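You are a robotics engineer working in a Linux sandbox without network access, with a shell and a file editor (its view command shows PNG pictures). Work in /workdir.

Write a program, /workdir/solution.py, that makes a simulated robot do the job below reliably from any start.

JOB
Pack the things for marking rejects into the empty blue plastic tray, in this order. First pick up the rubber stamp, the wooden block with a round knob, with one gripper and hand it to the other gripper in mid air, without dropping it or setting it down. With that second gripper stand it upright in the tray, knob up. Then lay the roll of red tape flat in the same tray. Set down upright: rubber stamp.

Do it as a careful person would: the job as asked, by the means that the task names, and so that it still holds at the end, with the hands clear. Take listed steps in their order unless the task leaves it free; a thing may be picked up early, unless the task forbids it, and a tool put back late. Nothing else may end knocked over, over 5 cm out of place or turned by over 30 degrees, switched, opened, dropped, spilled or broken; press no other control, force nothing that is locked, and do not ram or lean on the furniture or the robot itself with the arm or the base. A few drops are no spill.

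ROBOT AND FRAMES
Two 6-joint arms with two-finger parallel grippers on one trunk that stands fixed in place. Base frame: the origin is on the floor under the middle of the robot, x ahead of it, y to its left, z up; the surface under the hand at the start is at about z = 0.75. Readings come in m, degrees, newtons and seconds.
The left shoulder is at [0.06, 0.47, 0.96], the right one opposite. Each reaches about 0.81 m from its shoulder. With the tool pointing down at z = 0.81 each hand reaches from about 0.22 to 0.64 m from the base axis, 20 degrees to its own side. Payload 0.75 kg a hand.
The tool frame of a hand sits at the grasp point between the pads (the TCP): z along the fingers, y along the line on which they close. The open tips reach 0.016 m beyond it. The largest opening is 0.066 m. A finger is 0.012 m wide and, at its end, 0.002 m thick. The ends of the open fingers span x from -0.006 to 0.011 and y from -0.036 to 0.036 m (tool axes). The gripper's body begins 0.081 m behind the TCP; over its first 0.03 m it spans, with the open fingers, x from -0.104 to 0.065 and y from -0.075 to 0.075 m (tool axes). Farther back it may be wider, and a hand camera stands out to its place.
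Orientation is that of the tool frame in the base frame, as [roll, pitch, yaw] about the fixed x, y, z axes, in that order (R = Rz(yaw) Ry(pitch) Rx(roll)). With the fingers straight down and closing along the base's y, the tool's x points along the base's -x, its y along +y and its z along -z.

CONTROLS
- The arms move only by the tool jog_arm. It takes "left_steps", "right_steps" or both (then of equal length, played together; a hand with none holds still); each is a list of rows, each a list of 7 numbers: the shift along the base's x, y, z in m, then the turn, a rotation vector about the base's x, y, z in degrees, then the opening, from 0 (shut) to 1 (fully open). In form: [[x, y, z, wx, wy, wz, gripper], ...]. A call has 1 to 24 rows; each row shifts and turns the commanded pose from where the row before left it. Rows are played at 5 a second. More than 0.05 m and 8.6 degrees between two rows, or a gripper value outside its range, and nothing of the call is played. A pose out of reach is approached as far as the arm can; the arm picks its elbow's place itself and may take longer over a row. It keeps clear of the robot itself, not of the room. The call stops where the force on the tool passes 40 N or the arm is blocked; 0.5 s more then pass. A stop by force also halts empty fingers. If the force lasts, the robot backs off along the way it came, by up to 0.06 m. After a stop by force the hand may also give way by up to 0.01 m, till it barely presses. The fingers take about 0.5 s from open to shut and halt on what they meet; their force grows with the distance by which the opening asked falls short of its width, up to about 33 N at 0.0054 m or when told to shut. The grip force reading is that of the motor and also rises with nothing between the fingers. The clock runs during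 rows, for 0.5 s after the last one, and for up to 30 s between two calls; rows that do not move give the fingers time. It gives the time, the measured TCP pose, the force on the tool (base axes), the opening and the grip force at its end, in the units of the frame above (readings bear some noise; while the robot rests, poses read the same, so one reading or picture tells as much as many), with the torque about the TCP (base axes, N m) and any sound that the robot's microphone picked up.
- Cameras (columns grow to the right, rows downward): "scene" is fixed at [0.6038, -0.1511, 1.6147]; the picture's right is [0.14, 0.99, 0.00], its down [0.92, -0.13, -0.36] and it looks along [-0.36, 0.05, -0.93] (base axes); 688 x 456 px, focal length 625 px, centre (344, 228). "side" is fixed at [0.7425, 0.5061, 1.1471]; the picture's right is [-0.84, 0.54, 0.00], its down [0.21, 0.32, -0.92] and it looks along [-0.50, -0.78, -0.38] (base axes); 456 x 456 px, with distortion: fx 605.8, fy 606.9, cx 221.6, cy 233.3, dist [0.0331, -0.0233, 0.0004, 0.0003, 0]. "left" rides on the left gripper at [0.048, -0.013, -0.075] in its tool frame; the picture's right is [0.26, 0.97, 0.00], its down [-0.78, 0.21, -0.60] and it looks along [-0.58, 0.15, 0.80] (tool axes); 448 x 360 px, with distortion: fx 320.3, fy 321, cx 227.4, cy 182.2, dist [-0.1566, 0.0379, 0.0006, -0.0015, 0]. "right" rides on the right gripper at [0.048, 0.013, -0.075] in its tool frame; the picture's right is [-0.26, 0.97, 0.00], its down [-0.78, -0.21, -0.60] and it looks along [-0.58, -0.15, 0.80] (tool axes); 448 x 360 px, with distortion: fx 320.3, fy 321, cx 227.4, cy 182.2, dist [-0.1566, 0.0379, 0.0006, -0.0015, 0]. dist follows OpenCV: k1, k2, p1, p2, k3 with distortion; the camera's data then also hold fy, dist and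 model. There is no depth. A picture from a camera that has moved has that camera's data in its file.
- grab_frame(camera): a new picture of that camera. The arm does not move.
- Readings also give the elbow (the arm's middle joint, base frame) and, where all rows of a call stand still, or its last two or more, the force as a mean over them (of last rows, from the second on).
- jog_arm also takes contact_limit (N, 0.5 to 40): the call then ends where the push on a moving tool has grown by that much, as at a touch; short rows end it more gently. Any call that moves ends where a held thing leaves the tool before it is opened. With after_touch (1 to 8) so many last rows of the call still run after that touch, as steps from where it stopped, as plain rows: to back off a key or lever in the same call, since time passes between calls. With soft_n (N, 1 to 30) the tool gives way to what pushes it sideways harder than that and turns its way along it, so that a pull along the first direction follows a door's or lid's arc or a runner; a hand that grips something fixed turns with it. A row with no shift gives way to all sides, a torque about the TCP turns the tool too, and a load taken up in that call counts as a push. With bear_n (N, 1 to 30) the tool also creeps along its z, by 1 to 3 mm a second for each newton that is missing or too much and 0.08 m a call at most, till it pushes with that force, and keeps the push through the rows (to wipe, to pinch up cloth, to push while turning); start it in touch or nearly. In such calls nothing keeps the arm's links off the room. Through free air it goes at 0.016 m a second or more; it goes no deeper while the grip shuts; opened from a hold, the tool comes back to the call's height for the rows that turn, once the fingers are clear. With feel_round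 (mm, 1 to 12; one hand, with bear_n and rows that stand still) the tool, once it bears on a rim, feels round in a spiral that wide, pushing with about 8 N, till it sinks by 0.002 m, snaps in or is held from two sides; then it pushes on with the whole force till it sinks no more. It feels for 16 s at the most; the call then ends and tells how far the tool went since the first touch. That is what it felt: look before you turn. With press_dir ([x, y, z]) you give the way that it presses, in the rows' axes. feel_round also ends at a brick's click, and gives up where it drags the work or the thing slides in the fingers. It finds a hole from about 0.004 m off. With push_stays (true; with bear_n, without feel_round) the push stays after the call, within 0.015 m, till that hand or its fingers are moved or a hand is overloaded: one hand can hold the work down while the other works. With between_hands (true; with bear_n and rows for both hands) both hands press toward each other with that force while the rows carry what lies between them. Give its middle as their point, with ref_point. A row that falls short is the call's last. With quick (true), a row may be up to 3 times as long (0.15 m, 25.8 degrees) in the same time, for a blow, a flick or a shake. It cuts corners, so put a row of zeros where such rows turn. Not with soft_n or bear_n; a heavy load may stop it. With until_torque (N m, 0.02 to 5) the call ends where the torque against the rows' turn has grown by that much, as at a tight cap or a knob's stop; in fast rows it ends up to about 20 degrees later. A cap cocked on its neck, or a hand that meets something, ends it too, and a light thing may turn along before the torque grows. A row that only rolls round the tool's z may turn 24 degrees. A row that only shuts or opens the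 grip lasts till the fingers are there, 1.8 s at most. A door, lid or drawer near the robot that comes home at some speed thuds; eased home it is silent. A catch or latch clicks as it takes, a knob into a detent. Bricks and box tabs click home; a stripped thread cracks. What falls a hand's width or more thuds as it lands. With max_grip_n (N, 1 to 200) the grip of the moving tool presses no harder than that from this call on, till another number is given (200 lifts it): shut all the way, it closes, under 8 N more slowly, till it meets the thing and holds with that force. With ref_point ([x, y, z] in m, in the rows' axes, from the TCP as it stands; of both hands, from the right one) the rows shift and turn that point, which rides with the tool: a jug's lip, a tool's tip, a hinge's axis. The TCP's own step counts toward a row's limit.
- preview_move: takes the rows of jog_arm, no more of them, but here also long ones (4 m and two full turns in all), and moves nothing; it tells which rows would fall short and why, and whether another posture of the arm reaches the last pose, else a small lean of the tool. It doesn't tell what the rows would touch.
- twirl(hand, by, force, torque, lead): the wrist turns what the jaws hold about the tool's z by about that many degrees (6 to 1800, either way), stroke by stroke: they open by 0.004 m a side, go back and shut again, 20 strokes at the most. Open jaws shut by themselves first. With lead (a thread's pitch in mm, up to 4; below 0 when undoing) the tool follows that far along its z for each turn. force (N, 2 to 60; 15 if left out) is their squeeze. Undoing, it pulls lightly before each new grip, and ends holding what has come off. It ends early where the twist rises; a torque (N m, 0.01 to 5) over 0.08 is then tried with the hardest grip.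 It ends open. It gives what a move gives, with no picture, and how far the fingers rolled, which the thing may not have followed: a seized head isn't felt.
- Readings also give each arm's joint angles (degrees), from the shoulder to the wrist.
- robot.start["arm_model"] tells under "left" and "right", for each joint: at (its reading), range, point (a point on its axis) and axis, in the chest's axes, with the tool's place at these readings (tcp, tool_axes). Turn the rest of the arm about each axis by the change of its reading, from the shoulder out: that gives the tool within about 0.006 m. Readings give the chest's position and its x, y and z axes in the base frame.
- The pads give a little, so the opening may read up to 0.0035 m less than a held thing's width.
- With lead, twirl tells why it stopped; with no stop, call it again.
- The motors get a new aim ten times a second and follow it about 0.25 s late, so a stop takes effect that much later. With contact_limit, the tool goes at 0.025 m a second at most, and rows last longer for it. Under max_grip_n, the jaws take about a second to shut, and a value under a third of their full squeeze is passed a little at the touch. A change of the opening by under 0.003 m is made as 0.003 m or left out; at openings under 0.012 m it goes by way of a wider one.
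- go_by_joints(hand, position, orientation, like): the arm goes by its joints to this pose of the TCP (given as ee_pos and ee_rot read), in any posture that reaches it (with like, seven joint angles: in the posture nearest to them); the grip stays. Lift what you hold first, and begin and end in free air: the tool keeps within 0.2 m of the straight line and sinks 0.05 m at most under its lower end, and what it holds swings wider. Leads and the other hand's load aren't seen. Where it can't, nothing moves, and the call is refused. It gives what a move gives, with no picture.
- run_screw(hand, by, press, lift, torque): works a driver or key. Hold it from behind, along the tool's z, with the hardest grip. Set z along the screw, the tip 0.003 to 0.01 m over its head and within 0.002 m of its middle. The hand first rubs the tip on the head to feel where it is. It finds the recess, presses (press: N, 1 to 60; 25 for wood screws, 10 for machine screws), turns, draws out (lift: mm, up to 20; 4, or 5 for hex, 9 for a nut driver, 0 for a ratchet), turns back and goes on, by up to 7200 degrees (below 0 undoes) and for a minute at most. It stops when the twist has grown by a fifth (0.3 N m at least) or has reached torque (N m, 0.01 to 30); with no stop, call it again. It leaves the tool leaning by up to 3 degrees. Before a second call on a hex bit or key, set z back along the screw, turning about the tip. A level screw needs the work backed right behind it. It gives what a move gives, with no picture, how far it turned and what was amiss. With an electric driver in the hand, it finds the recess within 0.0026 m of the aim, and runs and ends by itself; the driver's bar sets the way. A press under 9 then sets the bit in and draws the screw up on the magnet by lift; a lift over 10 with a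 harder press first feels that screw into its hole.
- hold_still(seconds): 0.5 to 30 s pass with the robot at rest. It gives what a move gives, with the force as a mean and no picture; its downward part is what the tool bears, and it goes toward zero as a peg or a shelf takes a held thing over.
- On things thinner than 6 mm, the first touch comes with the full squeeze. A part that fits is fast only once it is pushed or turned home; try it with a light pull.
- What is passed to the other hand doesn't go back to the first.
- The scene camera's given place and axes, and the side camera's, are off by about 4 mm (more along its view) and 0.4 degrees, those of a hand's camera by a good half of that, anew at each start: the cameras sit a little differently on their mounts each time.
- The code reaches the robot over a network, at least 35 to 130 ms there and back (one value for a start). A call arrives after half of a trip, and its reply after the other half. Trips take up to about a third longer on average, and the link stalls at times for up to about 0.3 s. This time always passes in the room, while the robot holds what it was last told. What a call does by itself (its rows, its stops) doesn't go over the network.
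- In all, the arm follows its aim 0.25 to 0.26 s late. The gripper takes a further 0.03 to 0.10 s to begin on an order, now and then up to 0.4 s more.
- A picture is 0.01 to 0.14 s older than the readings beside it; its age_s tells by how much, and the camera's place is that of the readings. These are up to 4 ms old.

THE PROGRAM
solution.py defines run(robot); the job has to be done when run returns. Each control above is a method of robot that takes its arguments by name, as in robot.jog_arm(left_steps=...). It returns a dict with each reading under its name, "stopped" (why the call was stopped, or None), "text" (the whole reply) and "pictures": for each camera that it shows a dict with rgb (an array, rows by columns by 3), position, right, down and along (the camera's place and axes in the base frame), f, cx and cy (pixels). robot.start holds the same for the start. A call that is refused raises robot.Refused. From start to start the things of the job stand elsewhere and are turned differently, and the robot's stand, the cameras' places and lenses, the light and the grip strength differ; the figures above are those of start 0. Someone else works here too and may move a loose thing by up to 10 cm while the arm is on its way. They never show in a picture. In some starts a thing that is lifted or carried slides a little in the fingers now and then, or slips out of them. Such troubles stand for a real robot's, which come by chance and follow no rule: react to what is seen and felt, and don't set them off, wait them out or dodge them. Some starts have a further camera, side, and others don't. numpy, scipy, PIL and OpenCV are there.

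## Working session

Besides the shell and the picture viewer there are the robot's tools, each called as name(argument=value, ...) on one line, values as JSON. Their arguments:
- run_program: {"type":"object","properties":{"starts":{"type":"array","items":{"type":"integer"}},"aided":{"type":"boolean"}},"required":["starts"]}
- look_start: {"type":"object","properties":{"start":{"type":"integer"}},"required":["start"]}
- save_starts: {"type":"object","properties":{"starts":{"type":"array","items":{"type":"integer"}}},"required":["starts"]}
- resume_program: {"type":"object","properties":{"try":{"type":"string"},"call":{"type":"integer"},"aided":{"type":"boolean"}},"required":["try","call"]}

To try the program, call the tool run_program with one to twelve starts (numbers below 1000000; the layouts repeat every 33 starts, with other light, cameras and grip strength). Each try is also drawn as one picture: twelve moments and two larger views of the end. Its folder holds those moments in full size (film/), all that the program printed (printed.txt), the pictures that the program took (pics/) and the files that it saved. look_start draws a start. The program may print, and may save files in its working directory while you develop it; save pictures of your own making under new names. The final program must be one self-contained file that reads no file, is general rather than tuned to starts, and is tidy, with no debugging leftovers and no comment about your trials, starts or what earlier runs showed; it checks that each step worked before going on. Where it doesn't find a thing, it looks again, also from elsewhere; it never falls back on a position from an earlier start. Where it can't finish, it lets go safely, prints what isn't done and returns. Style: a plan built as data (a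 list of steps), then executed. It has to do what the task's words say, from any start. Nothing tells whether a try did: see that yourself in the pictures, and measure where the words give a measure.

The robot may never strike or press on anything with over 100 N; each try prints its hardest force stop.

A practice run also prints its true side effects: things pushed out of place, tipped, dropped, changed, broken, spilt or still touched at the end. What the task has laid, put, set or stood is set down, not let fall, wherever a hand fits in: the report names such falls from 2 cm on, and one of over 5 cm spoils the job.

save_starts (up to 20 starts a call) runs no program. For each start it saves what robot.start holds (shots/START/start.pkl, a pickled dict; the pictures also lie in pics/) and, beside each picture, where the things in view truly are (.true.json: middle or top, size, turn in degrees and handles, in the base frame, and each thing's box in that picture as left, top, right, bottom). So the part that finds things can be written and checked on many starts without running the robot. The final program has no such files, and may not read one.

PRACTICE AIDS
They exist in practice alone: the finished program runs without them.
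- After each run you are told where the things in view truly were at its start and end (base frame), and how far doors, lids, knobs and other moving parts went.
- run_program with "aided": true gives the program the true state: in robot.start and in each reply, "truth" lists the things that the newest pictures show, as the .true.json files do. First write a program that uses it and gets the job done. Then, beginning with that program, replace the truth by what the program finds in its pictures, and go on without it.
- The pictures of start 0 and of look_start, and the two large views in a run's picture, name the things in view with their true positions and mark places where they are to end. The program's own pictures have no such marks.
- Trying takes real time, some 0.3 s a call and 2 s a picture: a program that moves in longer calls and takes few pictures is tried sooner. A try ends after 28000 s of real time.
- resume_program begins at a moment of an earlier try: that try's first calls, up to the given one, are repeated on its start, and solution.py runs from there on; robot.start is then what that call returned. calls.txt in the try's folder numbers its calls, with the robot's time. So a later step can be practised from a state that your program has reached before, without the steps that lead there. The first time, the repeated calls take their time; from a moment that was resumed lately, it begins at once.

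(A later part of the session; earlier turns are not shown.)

View /workdir/dev/a.png

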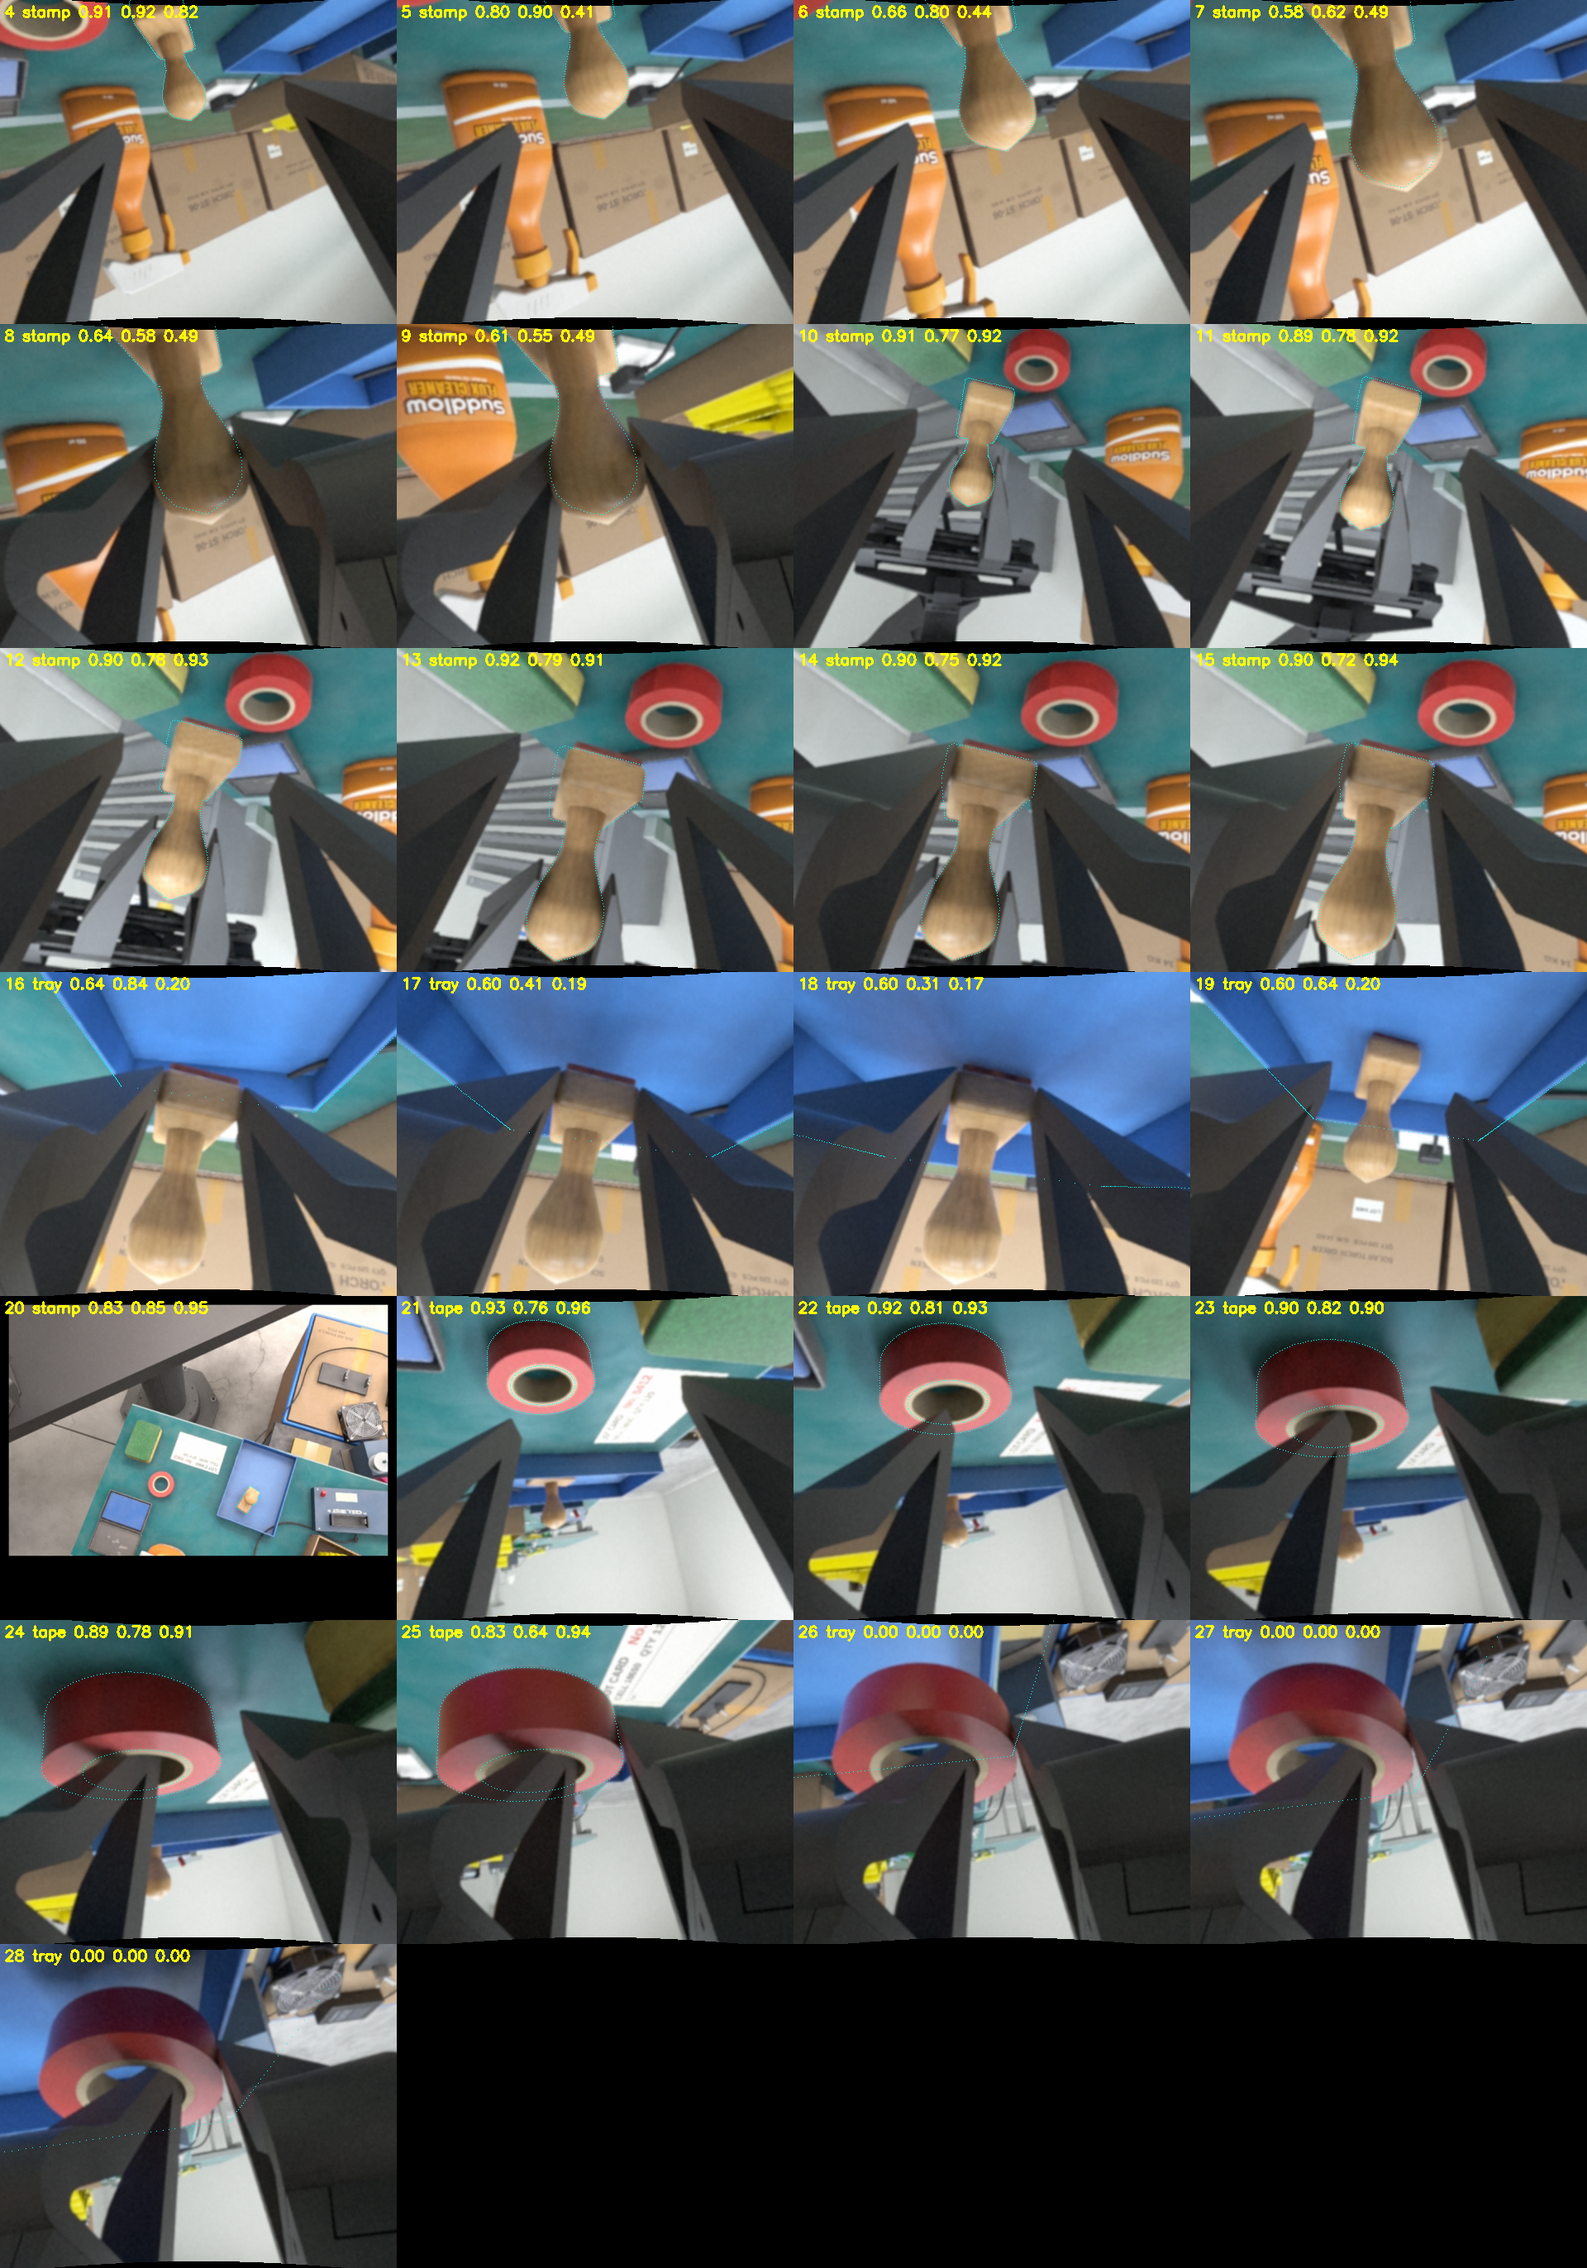

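```bash
cd /workdir; ls; ls dev runs; wc -l src/*; cat src/a_geometry.py src/b_things.py
```

```text
dev
pics
runs
shots
solution.py
src
start0
dev:
a.png
build.sh
col.py
m0.png
m18.png
m27.png
m9.png
mont.py
mont2.py
probe_lib.py
prof.py
rect.py
rect2.py
show.py
sol.py
t_apart.py
t_hand.py
t_plan.py
t_scene.py
tab.py
tail.py
tips.py
util.py

runs:
003_start1
004_start1
005_start1
   83 src/a_geometry.py
   83 src/b_things.py
  236 src/c_vision.py
  119 src/d_body.py
  172 src/e_grasps.py
   60 src/f_hand.py
  143 src/g_job.py
  896 total
"""Hand a rubber stamp from the right gripper to the left, stand it in the blue tray, add the tape.

Things are found by fitting their shapes to the pictures. The fixed cameras give rough places;
every grasp is then steered by the camera of the hand that makes it, which sees the thing and
the fingers alike and so does not depend on the arm's imprecise pose readings.
"""
from dataclasses import dataclass
from functools import lru_cache
from itertools import product

import cv2
import numpy as np
from scipy.spatial import ConvexHull
from scipy.spatial.transform import Rotation

MM = 0.001
UP = np.array([0.0, 0.0, 1.0])
BENCH_Z = 0.75


# ---------------------------------------------------------------- poses (4 x 4 matrices)

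def pose(position=(0, 0, 0), axes=None):
    result = np.eye(4)
    result[:3, 3] = position
    if axes is not None:
        result[:3, :3] = axes
    return result


def turn(vector):
    """Rotation matrix of a rotation vector in degrees."""
    return Rotation.from_rotvec(np.asarray(vector, float), degrees=True).as_matrix()


def turn_between(start, end):
    """Rotation vector in degrees, in base axes, that leads from one pose to another."""
    return Rotation.from_matrix(end[:3, :3] @ start[:3, :3].T).as_rotvec(degrees=True)


def apply(frame, points):
    return np.asarray(points) @ frame[:3, :3].T + frame[:3, 3]


def inverse(frame):
    return np.linalg.inv(frame)


def shifted(frame, offset):
    return pose(frame[:3, 3] + offset, frame[:3, :3])


def backed(tool, distance):
    """The tool pose drawn back along its fingers."""
    return shifted(tool, -distance * tool[:3, 2])


def between(start, end, share):
    position = start[:3, 3] + share * (end[:3, 3] - start[:3, 3])
    return pose(position, turn(share * turn_between(start, end)) @ start[:3, :3])


def flat(x, y, yaw=0.0, z=BENCH_Z):
    return pose((x, y, z), turn(UP * yaw))


def pointing(position, heading, lean):
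    """Tool pose that points toward a heading, leaning out of the vertical, with level pads."""
    return pose(position, turn(UP * heading) @ turn((0, 180 - lean, 0)))


def heading_of(vector):
    return np.degrees(np.arctan2(vector[1], vector[0]))


def angle_between(a, b):
    return np.degrees(np.arctan2(np.linalg.norm(np.cross(a, b)), np.dot(a, b)))


def gap(a, b):
    return np.linalg.norm(a[:3, 3] - b[:3, 3])


# ---------------------------------------------------------------- shapes and colours

def ring(z, radius, across=None, count=24):
    """Points of a level circle or ellipse, given in mm."""
    angle = np.linspace(0, 2 * np.pi, count, endpoint=False)
    return MM * np.column_stack([radius * np.cos(angle), (across or radius) * np.sin(angle),
                                 np.full(count, z)])


def rings(*profile):
    return np.vstack([ring(*entry) for entry in profile])


def box(xs, ys, zs, bevel=0.0):
    """Corner points of a box, given in mm."""
    corners = np.array(list(product(xs, ys, zs)), float)
    inward = np.sign(corners.mean(0) - corners) * bevel
    return MM * np.vstack([corners + inward * (1 - keep) for keep in np.eye(3)])


def within(values, low, high, soft):
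    return np.clip(np.minimum(values - low, high - values) / soft + 0.5, 0, 1)


def wood(hue, sat, val):
    return within(hue, 21, 48, 6) * within(sat, 0.24, 0.72, 0.08) * within(val, 0.12, 2, 0.06)


def red(hue, sat, val):
    return within(hue, -20, 15, 8) * within(sat, 0.3, 2, 0.1) * within(val, 0.12, 2, 0.06)


def blue(hue, sat, val):
    vivid = np.maximum(within(sat * val, 0.26, 2, 0.08), within(sat, 0.6, 2, 0.1))
    return within(hue, 203, 240, 8) * vivid * within(val, 0.12, 2, 0.06)


def orange_or_white(hue, sat, val):
    orange = within(hue, 12, 45, 6) * within(sat, 0.56, 2, 0.12) * within(val, 0.15, 2, 0.06)
    return np.maximum(orange, 0.6 * within(sat, -1, 0.2, 0.1) * within(val, 0.75, 2, 0.1))


@dataclass(eq=False)
class Thing:
    """Convex parts of one colour, with the origin under their middle, and how they can rest."""
    name: str
    colour: object
    parts: list
    rests: list
    hole: object = None

    @property
    def points(self):
        return np.vstack(self.parts)

    @property
    def middle(self):
        return (self.points.min(0) + self.points.max(0)) / 2


def yaws(span, step, rest=None):
    rest = pose() if rest is None else rest
    return [flat(0, 0, yaw, 0) @ rest for yaw in range(0, span, step)]


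KNOB = MM * np.array([0, 0, 62.0])
STAMP = Thing("stamp", wood, [
    box((-31, 31), (-16, 16), (3, 18), 1.5),
    rings((18, 8.5), (33, 7.2)),
    rings((33, 7.2), (41, 8.8)),
    rings((41, 8.8), (49, 12.3), (56, 14.8), (62, 15.5), (68, 14.2), (73, 10.5), (76, 5), (78, 0.5)),
], yaws(180, 15))
TAPE = Thing("tape", red, [np.vstack([ring(z, 31, count=48) for z in (0, 19)])], [pose()],
             hole=ring(19, 19, count=48))
TRAY = Thing("tray", blue, [box((-100, 100), (-70, 70), (0, 30))], yaws(180, 6))
BOTTLE = Thing("spray bottle", orange_or_white, [
    rings((0, 40, 26), (85, 40, 26), (145, 14, 14)),
    rings((145, 14), (192, 14)),
    box((-38, 58), (-12, 12), (192, 225), 4),
    box((36, 46), (-7, 7), (148, 192)),
], yaws(360, 20))
```

```bash
cd /workdir; cat src/c_vision.py src/d_body.py
```

```text
# ---------------------------------------------------------------- vision

class View:
    """An undistorted picture with its camera."""

    BORDER = 32

    def __init__(self, picture):
        rgb = np.asarray(picture["rgb"], np.float32) / 255
        self.position = np.asarray(picture["position"], float)
        self.axes = np.array([picture["right"], picture["down"], picture["along"]], float)
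        self.focal = picture["f"]
        self.centre = np.array([picture["cx"], picture["cy"]]) + self.BORDER
        self.size = np.array(rgb.shape[1::-1]) + 2 * self.BORDER
        lens = np.array([[self.focal, 0, picture["cx"]],
                         [0, picture.get("fy", self.focal), picture["cy"]], [0, 0, 1]])
        pinhole = np.array([[self.focal, 0, self.centre[0]],
                            [0, self.focal, self.centre[1]], [0, 0, 1]])
        maps = cv2.initUndistortRectifyMap(lens, np.asarray(picture.get("dist", np.zeros(5)), float),
                                           None, pinhole, tuple(map(int, self.size)), cv2.CV_32FC1)
        inside = cv2.remap(np.ones(rgb.shape[:2], np.float32), *maps, cv2.INTER_LINEAR) > 0.99
        self.rgb = cv2.GaussianBlur(
            cv2.remap(rgb, *maps, cv2.INTER_LINEAR, borderMode=cv2.BORDER_REPLICATE), (0, 0), 0.8)
        hue, sat, val = cv2.split(cv2.cvtColor(self.rgb, cv2.COLOR_RGB2HSV))
        self.hsv = ((hue + 60) % 360 - 60, sat, val)
        self.inside = inside.astype(np.float32)
        robot_grey = np.maximum(within(sat, -1, 0.2, 0.08) * within(val, -1, 0.62, 0.1),
                                within(val, -1, 0.11, 0.04))
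        self.known = np.float32(self.inside * (1 - robot_grey))
        self.contrast = self.rgb @ np.float32([[1, 0.5, 0.12], [-1, 0.5, 0.12], [0, -1, 0.12]])
        self.masks = {}

    def mask(self, thing):
        if thing.colour not in self.masks:
            self.masks[thing.colour] = (thing.colour(*self.hsv) * self.inside).astype(np.float32)
        return self.masks[thing.colour]

    def depth(self, points):
        return (points - self.position) @ self.axes[2]

    def project(self, points):
        local = (points - self.position) @ self.axes.T
        return self.focal * local[..., :2] / np.maximum(local[..., 2:], 0.01) + self.centre

    def ray(self, pixel):
        return np.append((pixel - self.centre) / self.focal, 1) @ self.axes


@dataclass
class Sighting:
    """A thing's pose, how well colours and edges bear it out, and the share of it in sight."""
    pose: np.ndarray
    colour: float
    edges: float
    shown: float


def outlines(view, thing, where):
    """The corner points in space of each part's outline and of the hole, with the thing inside."""
    loops = []
    for part in thing.parts:
        points = apply(where, part)
        loops.append(points[cv2.convexHull(np.float32(view.project(points)), returnPoints=False)[:, 0]])
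    if thing.hole is not None:
        points = apply(where, thing.hole)
        order = cv2.convexHull(np.float32(view.project(points)), returnPoints=False)[::-1, 0]
        loops.append(points[order])
    return loops


def silhouette(view, thing, loops, corner, size, cell=1):
    image = np.zeros(size[::-1], np.uint8)
    for index, loop in enumerate(loops):
        polygon = np.round((view.project(loop) / cell - corner) * 16).astype(np.int32)
        cv2.fillConvexPoly(image, polygon, int(index < len(thing.parts)), shift=4)
    return image


def window(image, corner, size, cell):
    """A cut-out of the image, counted in cells of so many pixels."""
    return cv2.warpAffine(image, np.float32([[1 / cell, 0, -corner[0]], [0, 1 / cell, -corner[1]]]),
                          tuple(map(int, size)), flags=cv2.INTER_NEAREST)


def match(view, thing, where, reach, on_level=False):
    """Slide the thing's silhouette over the picture by up to reach and score its colours."""
    middle = apply(where, thing.middle)
    depth = view.depth(middle)
    if depth < 0.04:
        return Sighting(where, 0, 0, 0)
    loops = outlines(view, thing, where)
    pixels = np.clip(view.project(np.vstack(loops)), -view.size / 2, 1.5 * view.size)
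    cell = max(1, int(np.ptp(pixels, axis=0).max() / 45))
    band = int(np.clip(7 * MM * view.focal / depth / cell, 3, 6))
    slide = int(reach * view.focal / depth / cell)
    corner = np.floor(pixels.min(0) / cell).astype(int) - band
    size = np.ceil(pixels.max(0) / cell).astype(int) + band - corner
    colour = window(view.mask(thing), corner - slide, size + 2 * slide, cell)
    body = silhouette(view, thing, loops, corner, size, cell)
    around = cv2.dilate(body, cv2.getStructuringElement(cv2.MORPH_ELLIPSE, (2 * band + 1,) * 2)) - body
    if colour.sum() <= 0.1 * body.sum() or not around.any():
        return Sighting(where, 0, 0, 0)
    known = np.maximum(window(view.known, corner - slide, size + 2 * slide, cell), colour)

    def share(image, region):
        return cv2.matchTemplate(image, np.float32(region / region.sum()), cv2.TM_CCORR)

    shown = share(known, body)
    score = (1.1 * share(colour, body) / (shown + 0.1)
             - 0.8 * share(colour, around) / (share(known, around) + 0.1))
    row, column = np.unravel_index(np.argmax(score), score.shape)
    ray = view.ray(view.project(middle) + cell * np.array([column - slide, row - slide]))
    if on_level:
        depth = (middle[2] - view.position[2]) / min(ray[2], -0.05)
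    return Sighting(shifted(where, view.position + depth * ray - middle),
                    float(score[row, column]), 0, float(shown[row, column]))


def contour(view, thing, where):
    """Points in space along the silhouette's border, their pixels and outward normals."""
    loops = outlines(view, thing, where)
    spacing = np.clip(view.focal * 1.2 * MM / view.depth(apply(where, thing.middle)), 1.5, 4)
    points, normals = [], []
    for loop in loops:
        sides = np.roll(loop, -1, 0) - loop
        steps = view.project(loop + sides) - view.project(loop)
        lengths = np.linalg.norm(steps, axis=1) + 1e-9
        ends = np.cumsum(lengths)
        along = np.arange(spacing / 2, ends[-1], max(spacing, ends[-1] / 600))
        side = np.searchsorted(ends, along)
        points.append(loop[side] + sides[side] * (1 - (ends[side] - along) / lengths[side])[:, None])
        normals.append(steps[side, ::-1] * (1, -1) / lengths[side, None])
    points, normals = np.vstack(points), np.vstack(normals)
    pixels = view.project(points)
    body = silhouette(view, thing, loops, np.zeros(2), view.size)
    outer = np.clip(np.round(pixels + 2 * normals).astype(int), 0, view.size - 1)
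    free = body[outer[:, 1], outer[:, 0]] == 0
    return points[free], pixels[free], normals[free]


def edge_offsets(view, thing, pixels, normals, reach):
    """How far along each normal the thing's colour ends, how clearly, and whether that shows."""
    steps = np.arange(-reach - 5, reach + 6)
    grid = np.float32(pixels[:, None] + steps[None, :, None] * normals[:, None])
    contrast, colour, known, inside = (
        cv2.remap(image, grid[..., 0], grid[..., 1], cv2.INTER_LINEAR)
        for image in (view.contrast, view.mask(thing), view.known, view.inside))

    def mean(profile, offsets):
        return np.mean([profile[:, 5 + k:len(steps) - 5 + k] for k in offsets], axis=0)

    jump = np.linalg.norm(mean(contrast, (1, 2)) - mean(contrast, (-1, -2)), axis=2)
    merit = (jump * mean(colour, (-2, -3, -4)) * (1 - 0.75 * mean(colour, (3, 4, 5)))
             * (mean(inside, (-5, 5)) > 0.99) * np.exp(-0.5 * (steps[5:-5] / reach) ** 2))
    rows = np.arange(len(pixels))
    best = np.clip(merit.argmax(1), 1, 2 * reach - 1)
    before, peak, after = (jump[rows, best + k] for k in (-1, 0, 1))
    offset = best - reach + np.clip((after - before) / np.maximum(4 * peak - 2 * (before + after), 1e-6), -1, 1)
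    weight = np.clip(merit[rows, best] / 0.08, 0, 1) * (0.4 + 0.6 * mean(known, (3, 4, 5))[rows, best])
    shows = np.maximum(known, colour)[:, reach + 2] > 0.5
    return offset, weight, shows


def refine(view, thing, where, prior, doubt):
    """Fit the outline to the picture's edges; doubt is the prior's spread (3 x m, 3 x degrees)."""
    stiffness = np.diag(1 / np.asarray(doubt, float) ** 2)
    edges = 0.0
    scale = np.clip(view.focal / view.depth(apply(where, thing.middle)) * MM, 0.8, 2.5)
    for reach in (7, 7, 5, 5, 4, 3, 2, 2):
        reach = max(3, int(reach * scale))
        middle = apply(where, thing.middle)
        points, pixels, normals = contour(view, thing, where)
        if len(points) < 20:
            return where, 0.0
        offset, weight, shows = edge_offsets(view, thing, pixels, normals, reach)
        local = (points - view.position) @ view.axes.T
        slope = np.column_stack([normals, -np.sum(normals * local[:, :2], 1) / local[:, 2]])
        slope = slope * view.focal / np.maximum(local[:, 2:], 0.01) @ view.axes
        jacobian = np.hstack([slope, np.radians(np.cross(points - middle, slope))])
        pull = np.append(apply(prior, thing.middle) - middle, turn_between(where, prior))
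        change = np.zeros(6)
        for _ in range(5):
            misfit = offset - jacobian @ change
            trust = 0.1 * weight / (1 + (misfit / max(1, reach / 4)) ** 2)
            change = np.linalg.solve(jacobian.T * trust @ jacobian + stiffness,
                                     jacobian.T * trust @ offset + stiffness @ pull)
        where = pose(middle + change[:3], turn(change[3:])) @ shifted(where, -middle)
        edges = np.sum((np.abs(misfit) < 1 + scale / 2) & (weight > 0.2) & shows) / (shows.sum() + 10)
    return where, float(edges)


def sight(view, thing, guesses, reach, doubt, on_level=False, tries=3):
    """The pose near one of the guesses that fits the picture best."""
    matches = sorted((match(view, thing, guess, reach, on_level) for guess in guesses),
                     key=lambda found: -found.colour)
    best = Sighting(guesses[0], 0, 0, 0)
    for found in matches[:tries]:
        if found.colour > 0.2:
            where, edges = refine(view, thing, found.pose, found.pose, doubt)
            fitted = match(view, thing, where, 0)
            if fitted.colour + edges > best.colour + best.edges:
                best = Sighting(where, fitted.colour, edges, fitted.shown)
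    return best


def search_bench(view, thing, rests=None):
    """Look for a thing at rest anywhere on the working part of the bench."""
    tile = 0.1
    guesses = [shifted(rest, (x, y, BENCH_Z))
               for x, y in product(np.arange(0.3, 0.75, tile), np.arange(-0.4, 0.25, tile))
               for rest in rests or thing.rests]
    return sight(view, thing, guesses, 0.7 * tile, (0.02, 0.02, 1e-4, 0.01, 0.01, 20), True, 6)


def on_plane(view, pixels, z):
    rays = np.column_stack([(pixels - view.centre) / view.focal, np.ones(len(pixels))]) @ view.axes
    return view.position + rays * ((z - view.position[2]) / rays[:, 2:])


def bench_outline(view):
    """The outline, seen from above, of the bench's teal mat."""
    hue, sat, _ = view.hsv
    mat = np.uint8(within(hue, 160, 196, 1) * within(sat, 0.35, 2, 0.01) * view.inside > 0.5)
    rows, columns = np.nonzero(cv2.erode(mat, np.ones((7, 7), np.uint8)))
    return cv2.convexHull(np.float32(on_plane(view, np.column_stack([columns, rows]), BENCH_Z)[:, :2]))


def floor_marks(view, tray):
    """Places on the tray's floor where something dark lies, such as a cord."""
    points = apply(tray, MM * np.array(list(product(range(-92, 93, 2), range(-62, 63, 2), [6]))))
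    pixels = np.clip(np.round(view.project(points)).astype(int), 0, view.size - 1)
    _, sat, val = (channel[pixels[:, 1], pixels[:, 0]] for channel in view.hsv)
    dark = (val < 0.45 * np.median(val)) & (sat < 0.5) & (view.inside[pixels[:, 1], pixels[:, 0]] > 0)
    return points[dark][::max(1, dark.sum() // 60)]


# ---------------------------------------------------------------- the robot's body and reach

FULL_OPENING = 66 * MM


def skin(parts, spacing):
    """Points spread over the faces of convex parts."""
    points = []
    for part in parts:
        for a, b, c in part[ConvexHull(part).simplices]:
            count = int(max(map(np.linalg.norm, (a - b, b - c, c - a))) / spacing) + 2
            s, t = np.meshgrid(*[np.linspace(0, 1, count)] * 2)
            keep = s + t <= 1.001
            points.append(a + np.outer(s[keep], b - a) + np.outer(t[keep], c - a))
    points = np.vstack(points)
    return points[np.unique(np.round(points / spacing), axis=0, return_index=True)[1]]


class Solid:
    """Convex parts that can tell how far points are from them."""

    def __init__(self, parts, spacing):
        self.corners = np.vstack(parts)
        self.points = skin(parts, spacing)
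        faces = [np.unique(ConvexHull(part).equations.round(5), axis=0) for part in parts]
        self.faces = np.vstack(faces)
        self.firsts = np.cumsum([0] + [len(planes) for planes in faces[:-1]])

    def clearance(self, where, points):
        if not len(points):
            return 1.0
        heights = apply(inverse(where), points) @ self.faces[:, :3].T + self.faces[:, 3]
        return np.maximum.reduceat(heights, self.firsts, axis=1).min()

    def height(self, where):
        return apply(where, self.corners)[:, 2].min() - BENCH_Z


def finger(side, opening):
    """One finger, as sections (z, x from, x to, y from, y to) in mm in the tool frame."""
    sections = [(16, -3, 8, 0, 2), (0, -8, 11, 0, 7), (-40, -25, 20, 2, 22), (-60, -32, 30, 4, 24),
                (-81, -24, 24, 4, 24)]
    return np.array([(x * MM, side * (y * MM + opening / 2), z * MM) for z, x0, x1, y0, y1 in sections
                     for x, y in product((x0, x1), (y0, y1))])


HOUSING_PARTS = [
    box((-28, 28), (-75, 75), (-115, -81)),
    box((-32, 32), (-35, 35), (-225, -115)),
    box((28, 65), (-23, 23), (-95, -72)),
    box((-104, -28), (-23, 23), (-135, -92)),
]
HOUSING = Solid(HOUSING_PARTS, 12 * MM)


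@lru_cache(maxsize=None)
def gripper(opening):
    return Solid(HOUSING_PARTS + [finger(-1, opening), finger(1, opening)], 7 * MM)


@lru_cache(maxsize=None)
def solid(thing):
    """The room that a thing takes up, whichever of its ends points forward."""
    if thing is TRAY:
        walls = [box((-100, 100), (y - 1.5, y + 1.5), (0, 30)) for y in (-68.5, 68.5)]
        return Solid(walls + [box((x - 1.5, x + 1.5), (-70, 70), (0, 30)) for x in (-98.5, 98.5)], 7 * MM)
    turned = [part * (-1, -1, 1) for part in thing.parts]
    return Solid(thing.parts + turned, (12 if thing is BOTTLE else 7) * MM)


def shortfall(value, least, ample):
    """Cost of a margin: nothing when it is ample, 1 at the least that will do, steep below that."""
    lack = max(0.0, (ample - value) / (ample - least))
    return lack ** 2 + (10 * lack if lack > 1 else 0)


class ArmModel:
    """Where an arm's elbow and wrist are for a tool pose, and how near its limits it is then."""

    def __init__(self, model, chest):
        points = np.asarray(model["point"], float) + chest
        self.shoulder, elbow, wrist = points[[1, 3, 5]]
        self.upper = np.linalg.norm(elbow - self.shoulder)
        self.fore = np.linalg.norm(wrist - elbow)
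        self.hand = np.linalg.norm(np.asarray(model["tcp"]) + chest - wrist)
        self.most_pitch = angle_between(elbow - self.shoulder, UP) + model["range"][1][1] - model["at"][1]

    def joints(self, tool):
        wrist = backed(tool, self.hand)[:3, 3]
        span = wrist - self.shoulder
        length = np.linalg.norm(span)
        hinge = np.cross(UP, span) / np.linalg.norm(span[:2])
        cosine = (self.upper ** 2 + length ** 2 - self.fore ** 2) / (2 * self.upper * length)
        cosine = min(cosine, 1.0)
        raised = cosine * span + np.sqrt(1 - cosine ** 2) * np.cross(span, hinge)
        return self.shoulder + self.upper * raised / length, wrist, hinge

    def strain(self, tool):
        """Cost of a pose for being near full stretch, a straight wrist or a joint's end."""
        elbow, wrist, hinge = self.joints(tool)
        bend_axis = np.cross(wrist - elbow, tool[:3, 2])
        bend = angle_between(wrist - elbow, tool[:3, 2])
        slack = self.upper + self.fore - np.linalg.norm(wrist - self.shoulder)
        return (shortfall(slack, 15 * MM, 50 * MM)
                + shortfall(self.most_pitch - angle_between(elbow - self.shoulder, UP), 3, 10)
                + shortfall(bend, 10, 25) + shortfall(126 - bend, 5, 15)
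                + shortfall(175 - angle_between(hinge, bend_axis), 30, 60)
                + shortfall(175 - angle_between(bend_axis, tool[:3, 1]), 15, 40))

    def clearance(self, tool, opening, points):
        """Distance of the gripper and the forearm from the points."""
        if not len(points):
            return 1.0
        elbow, wrist, _ = self.joints(tool)
        share = np.clip((points - elbow) @ (wrist - elbow) / self.fore ** 2, 0, 1)
        forearm = np.linalg.norm(points - elbow - np.outer(share, wrist - elbow), axis=1).min() - 40 * MM
        return min(forearm, gripper(opening).clearance(tool, points))
```

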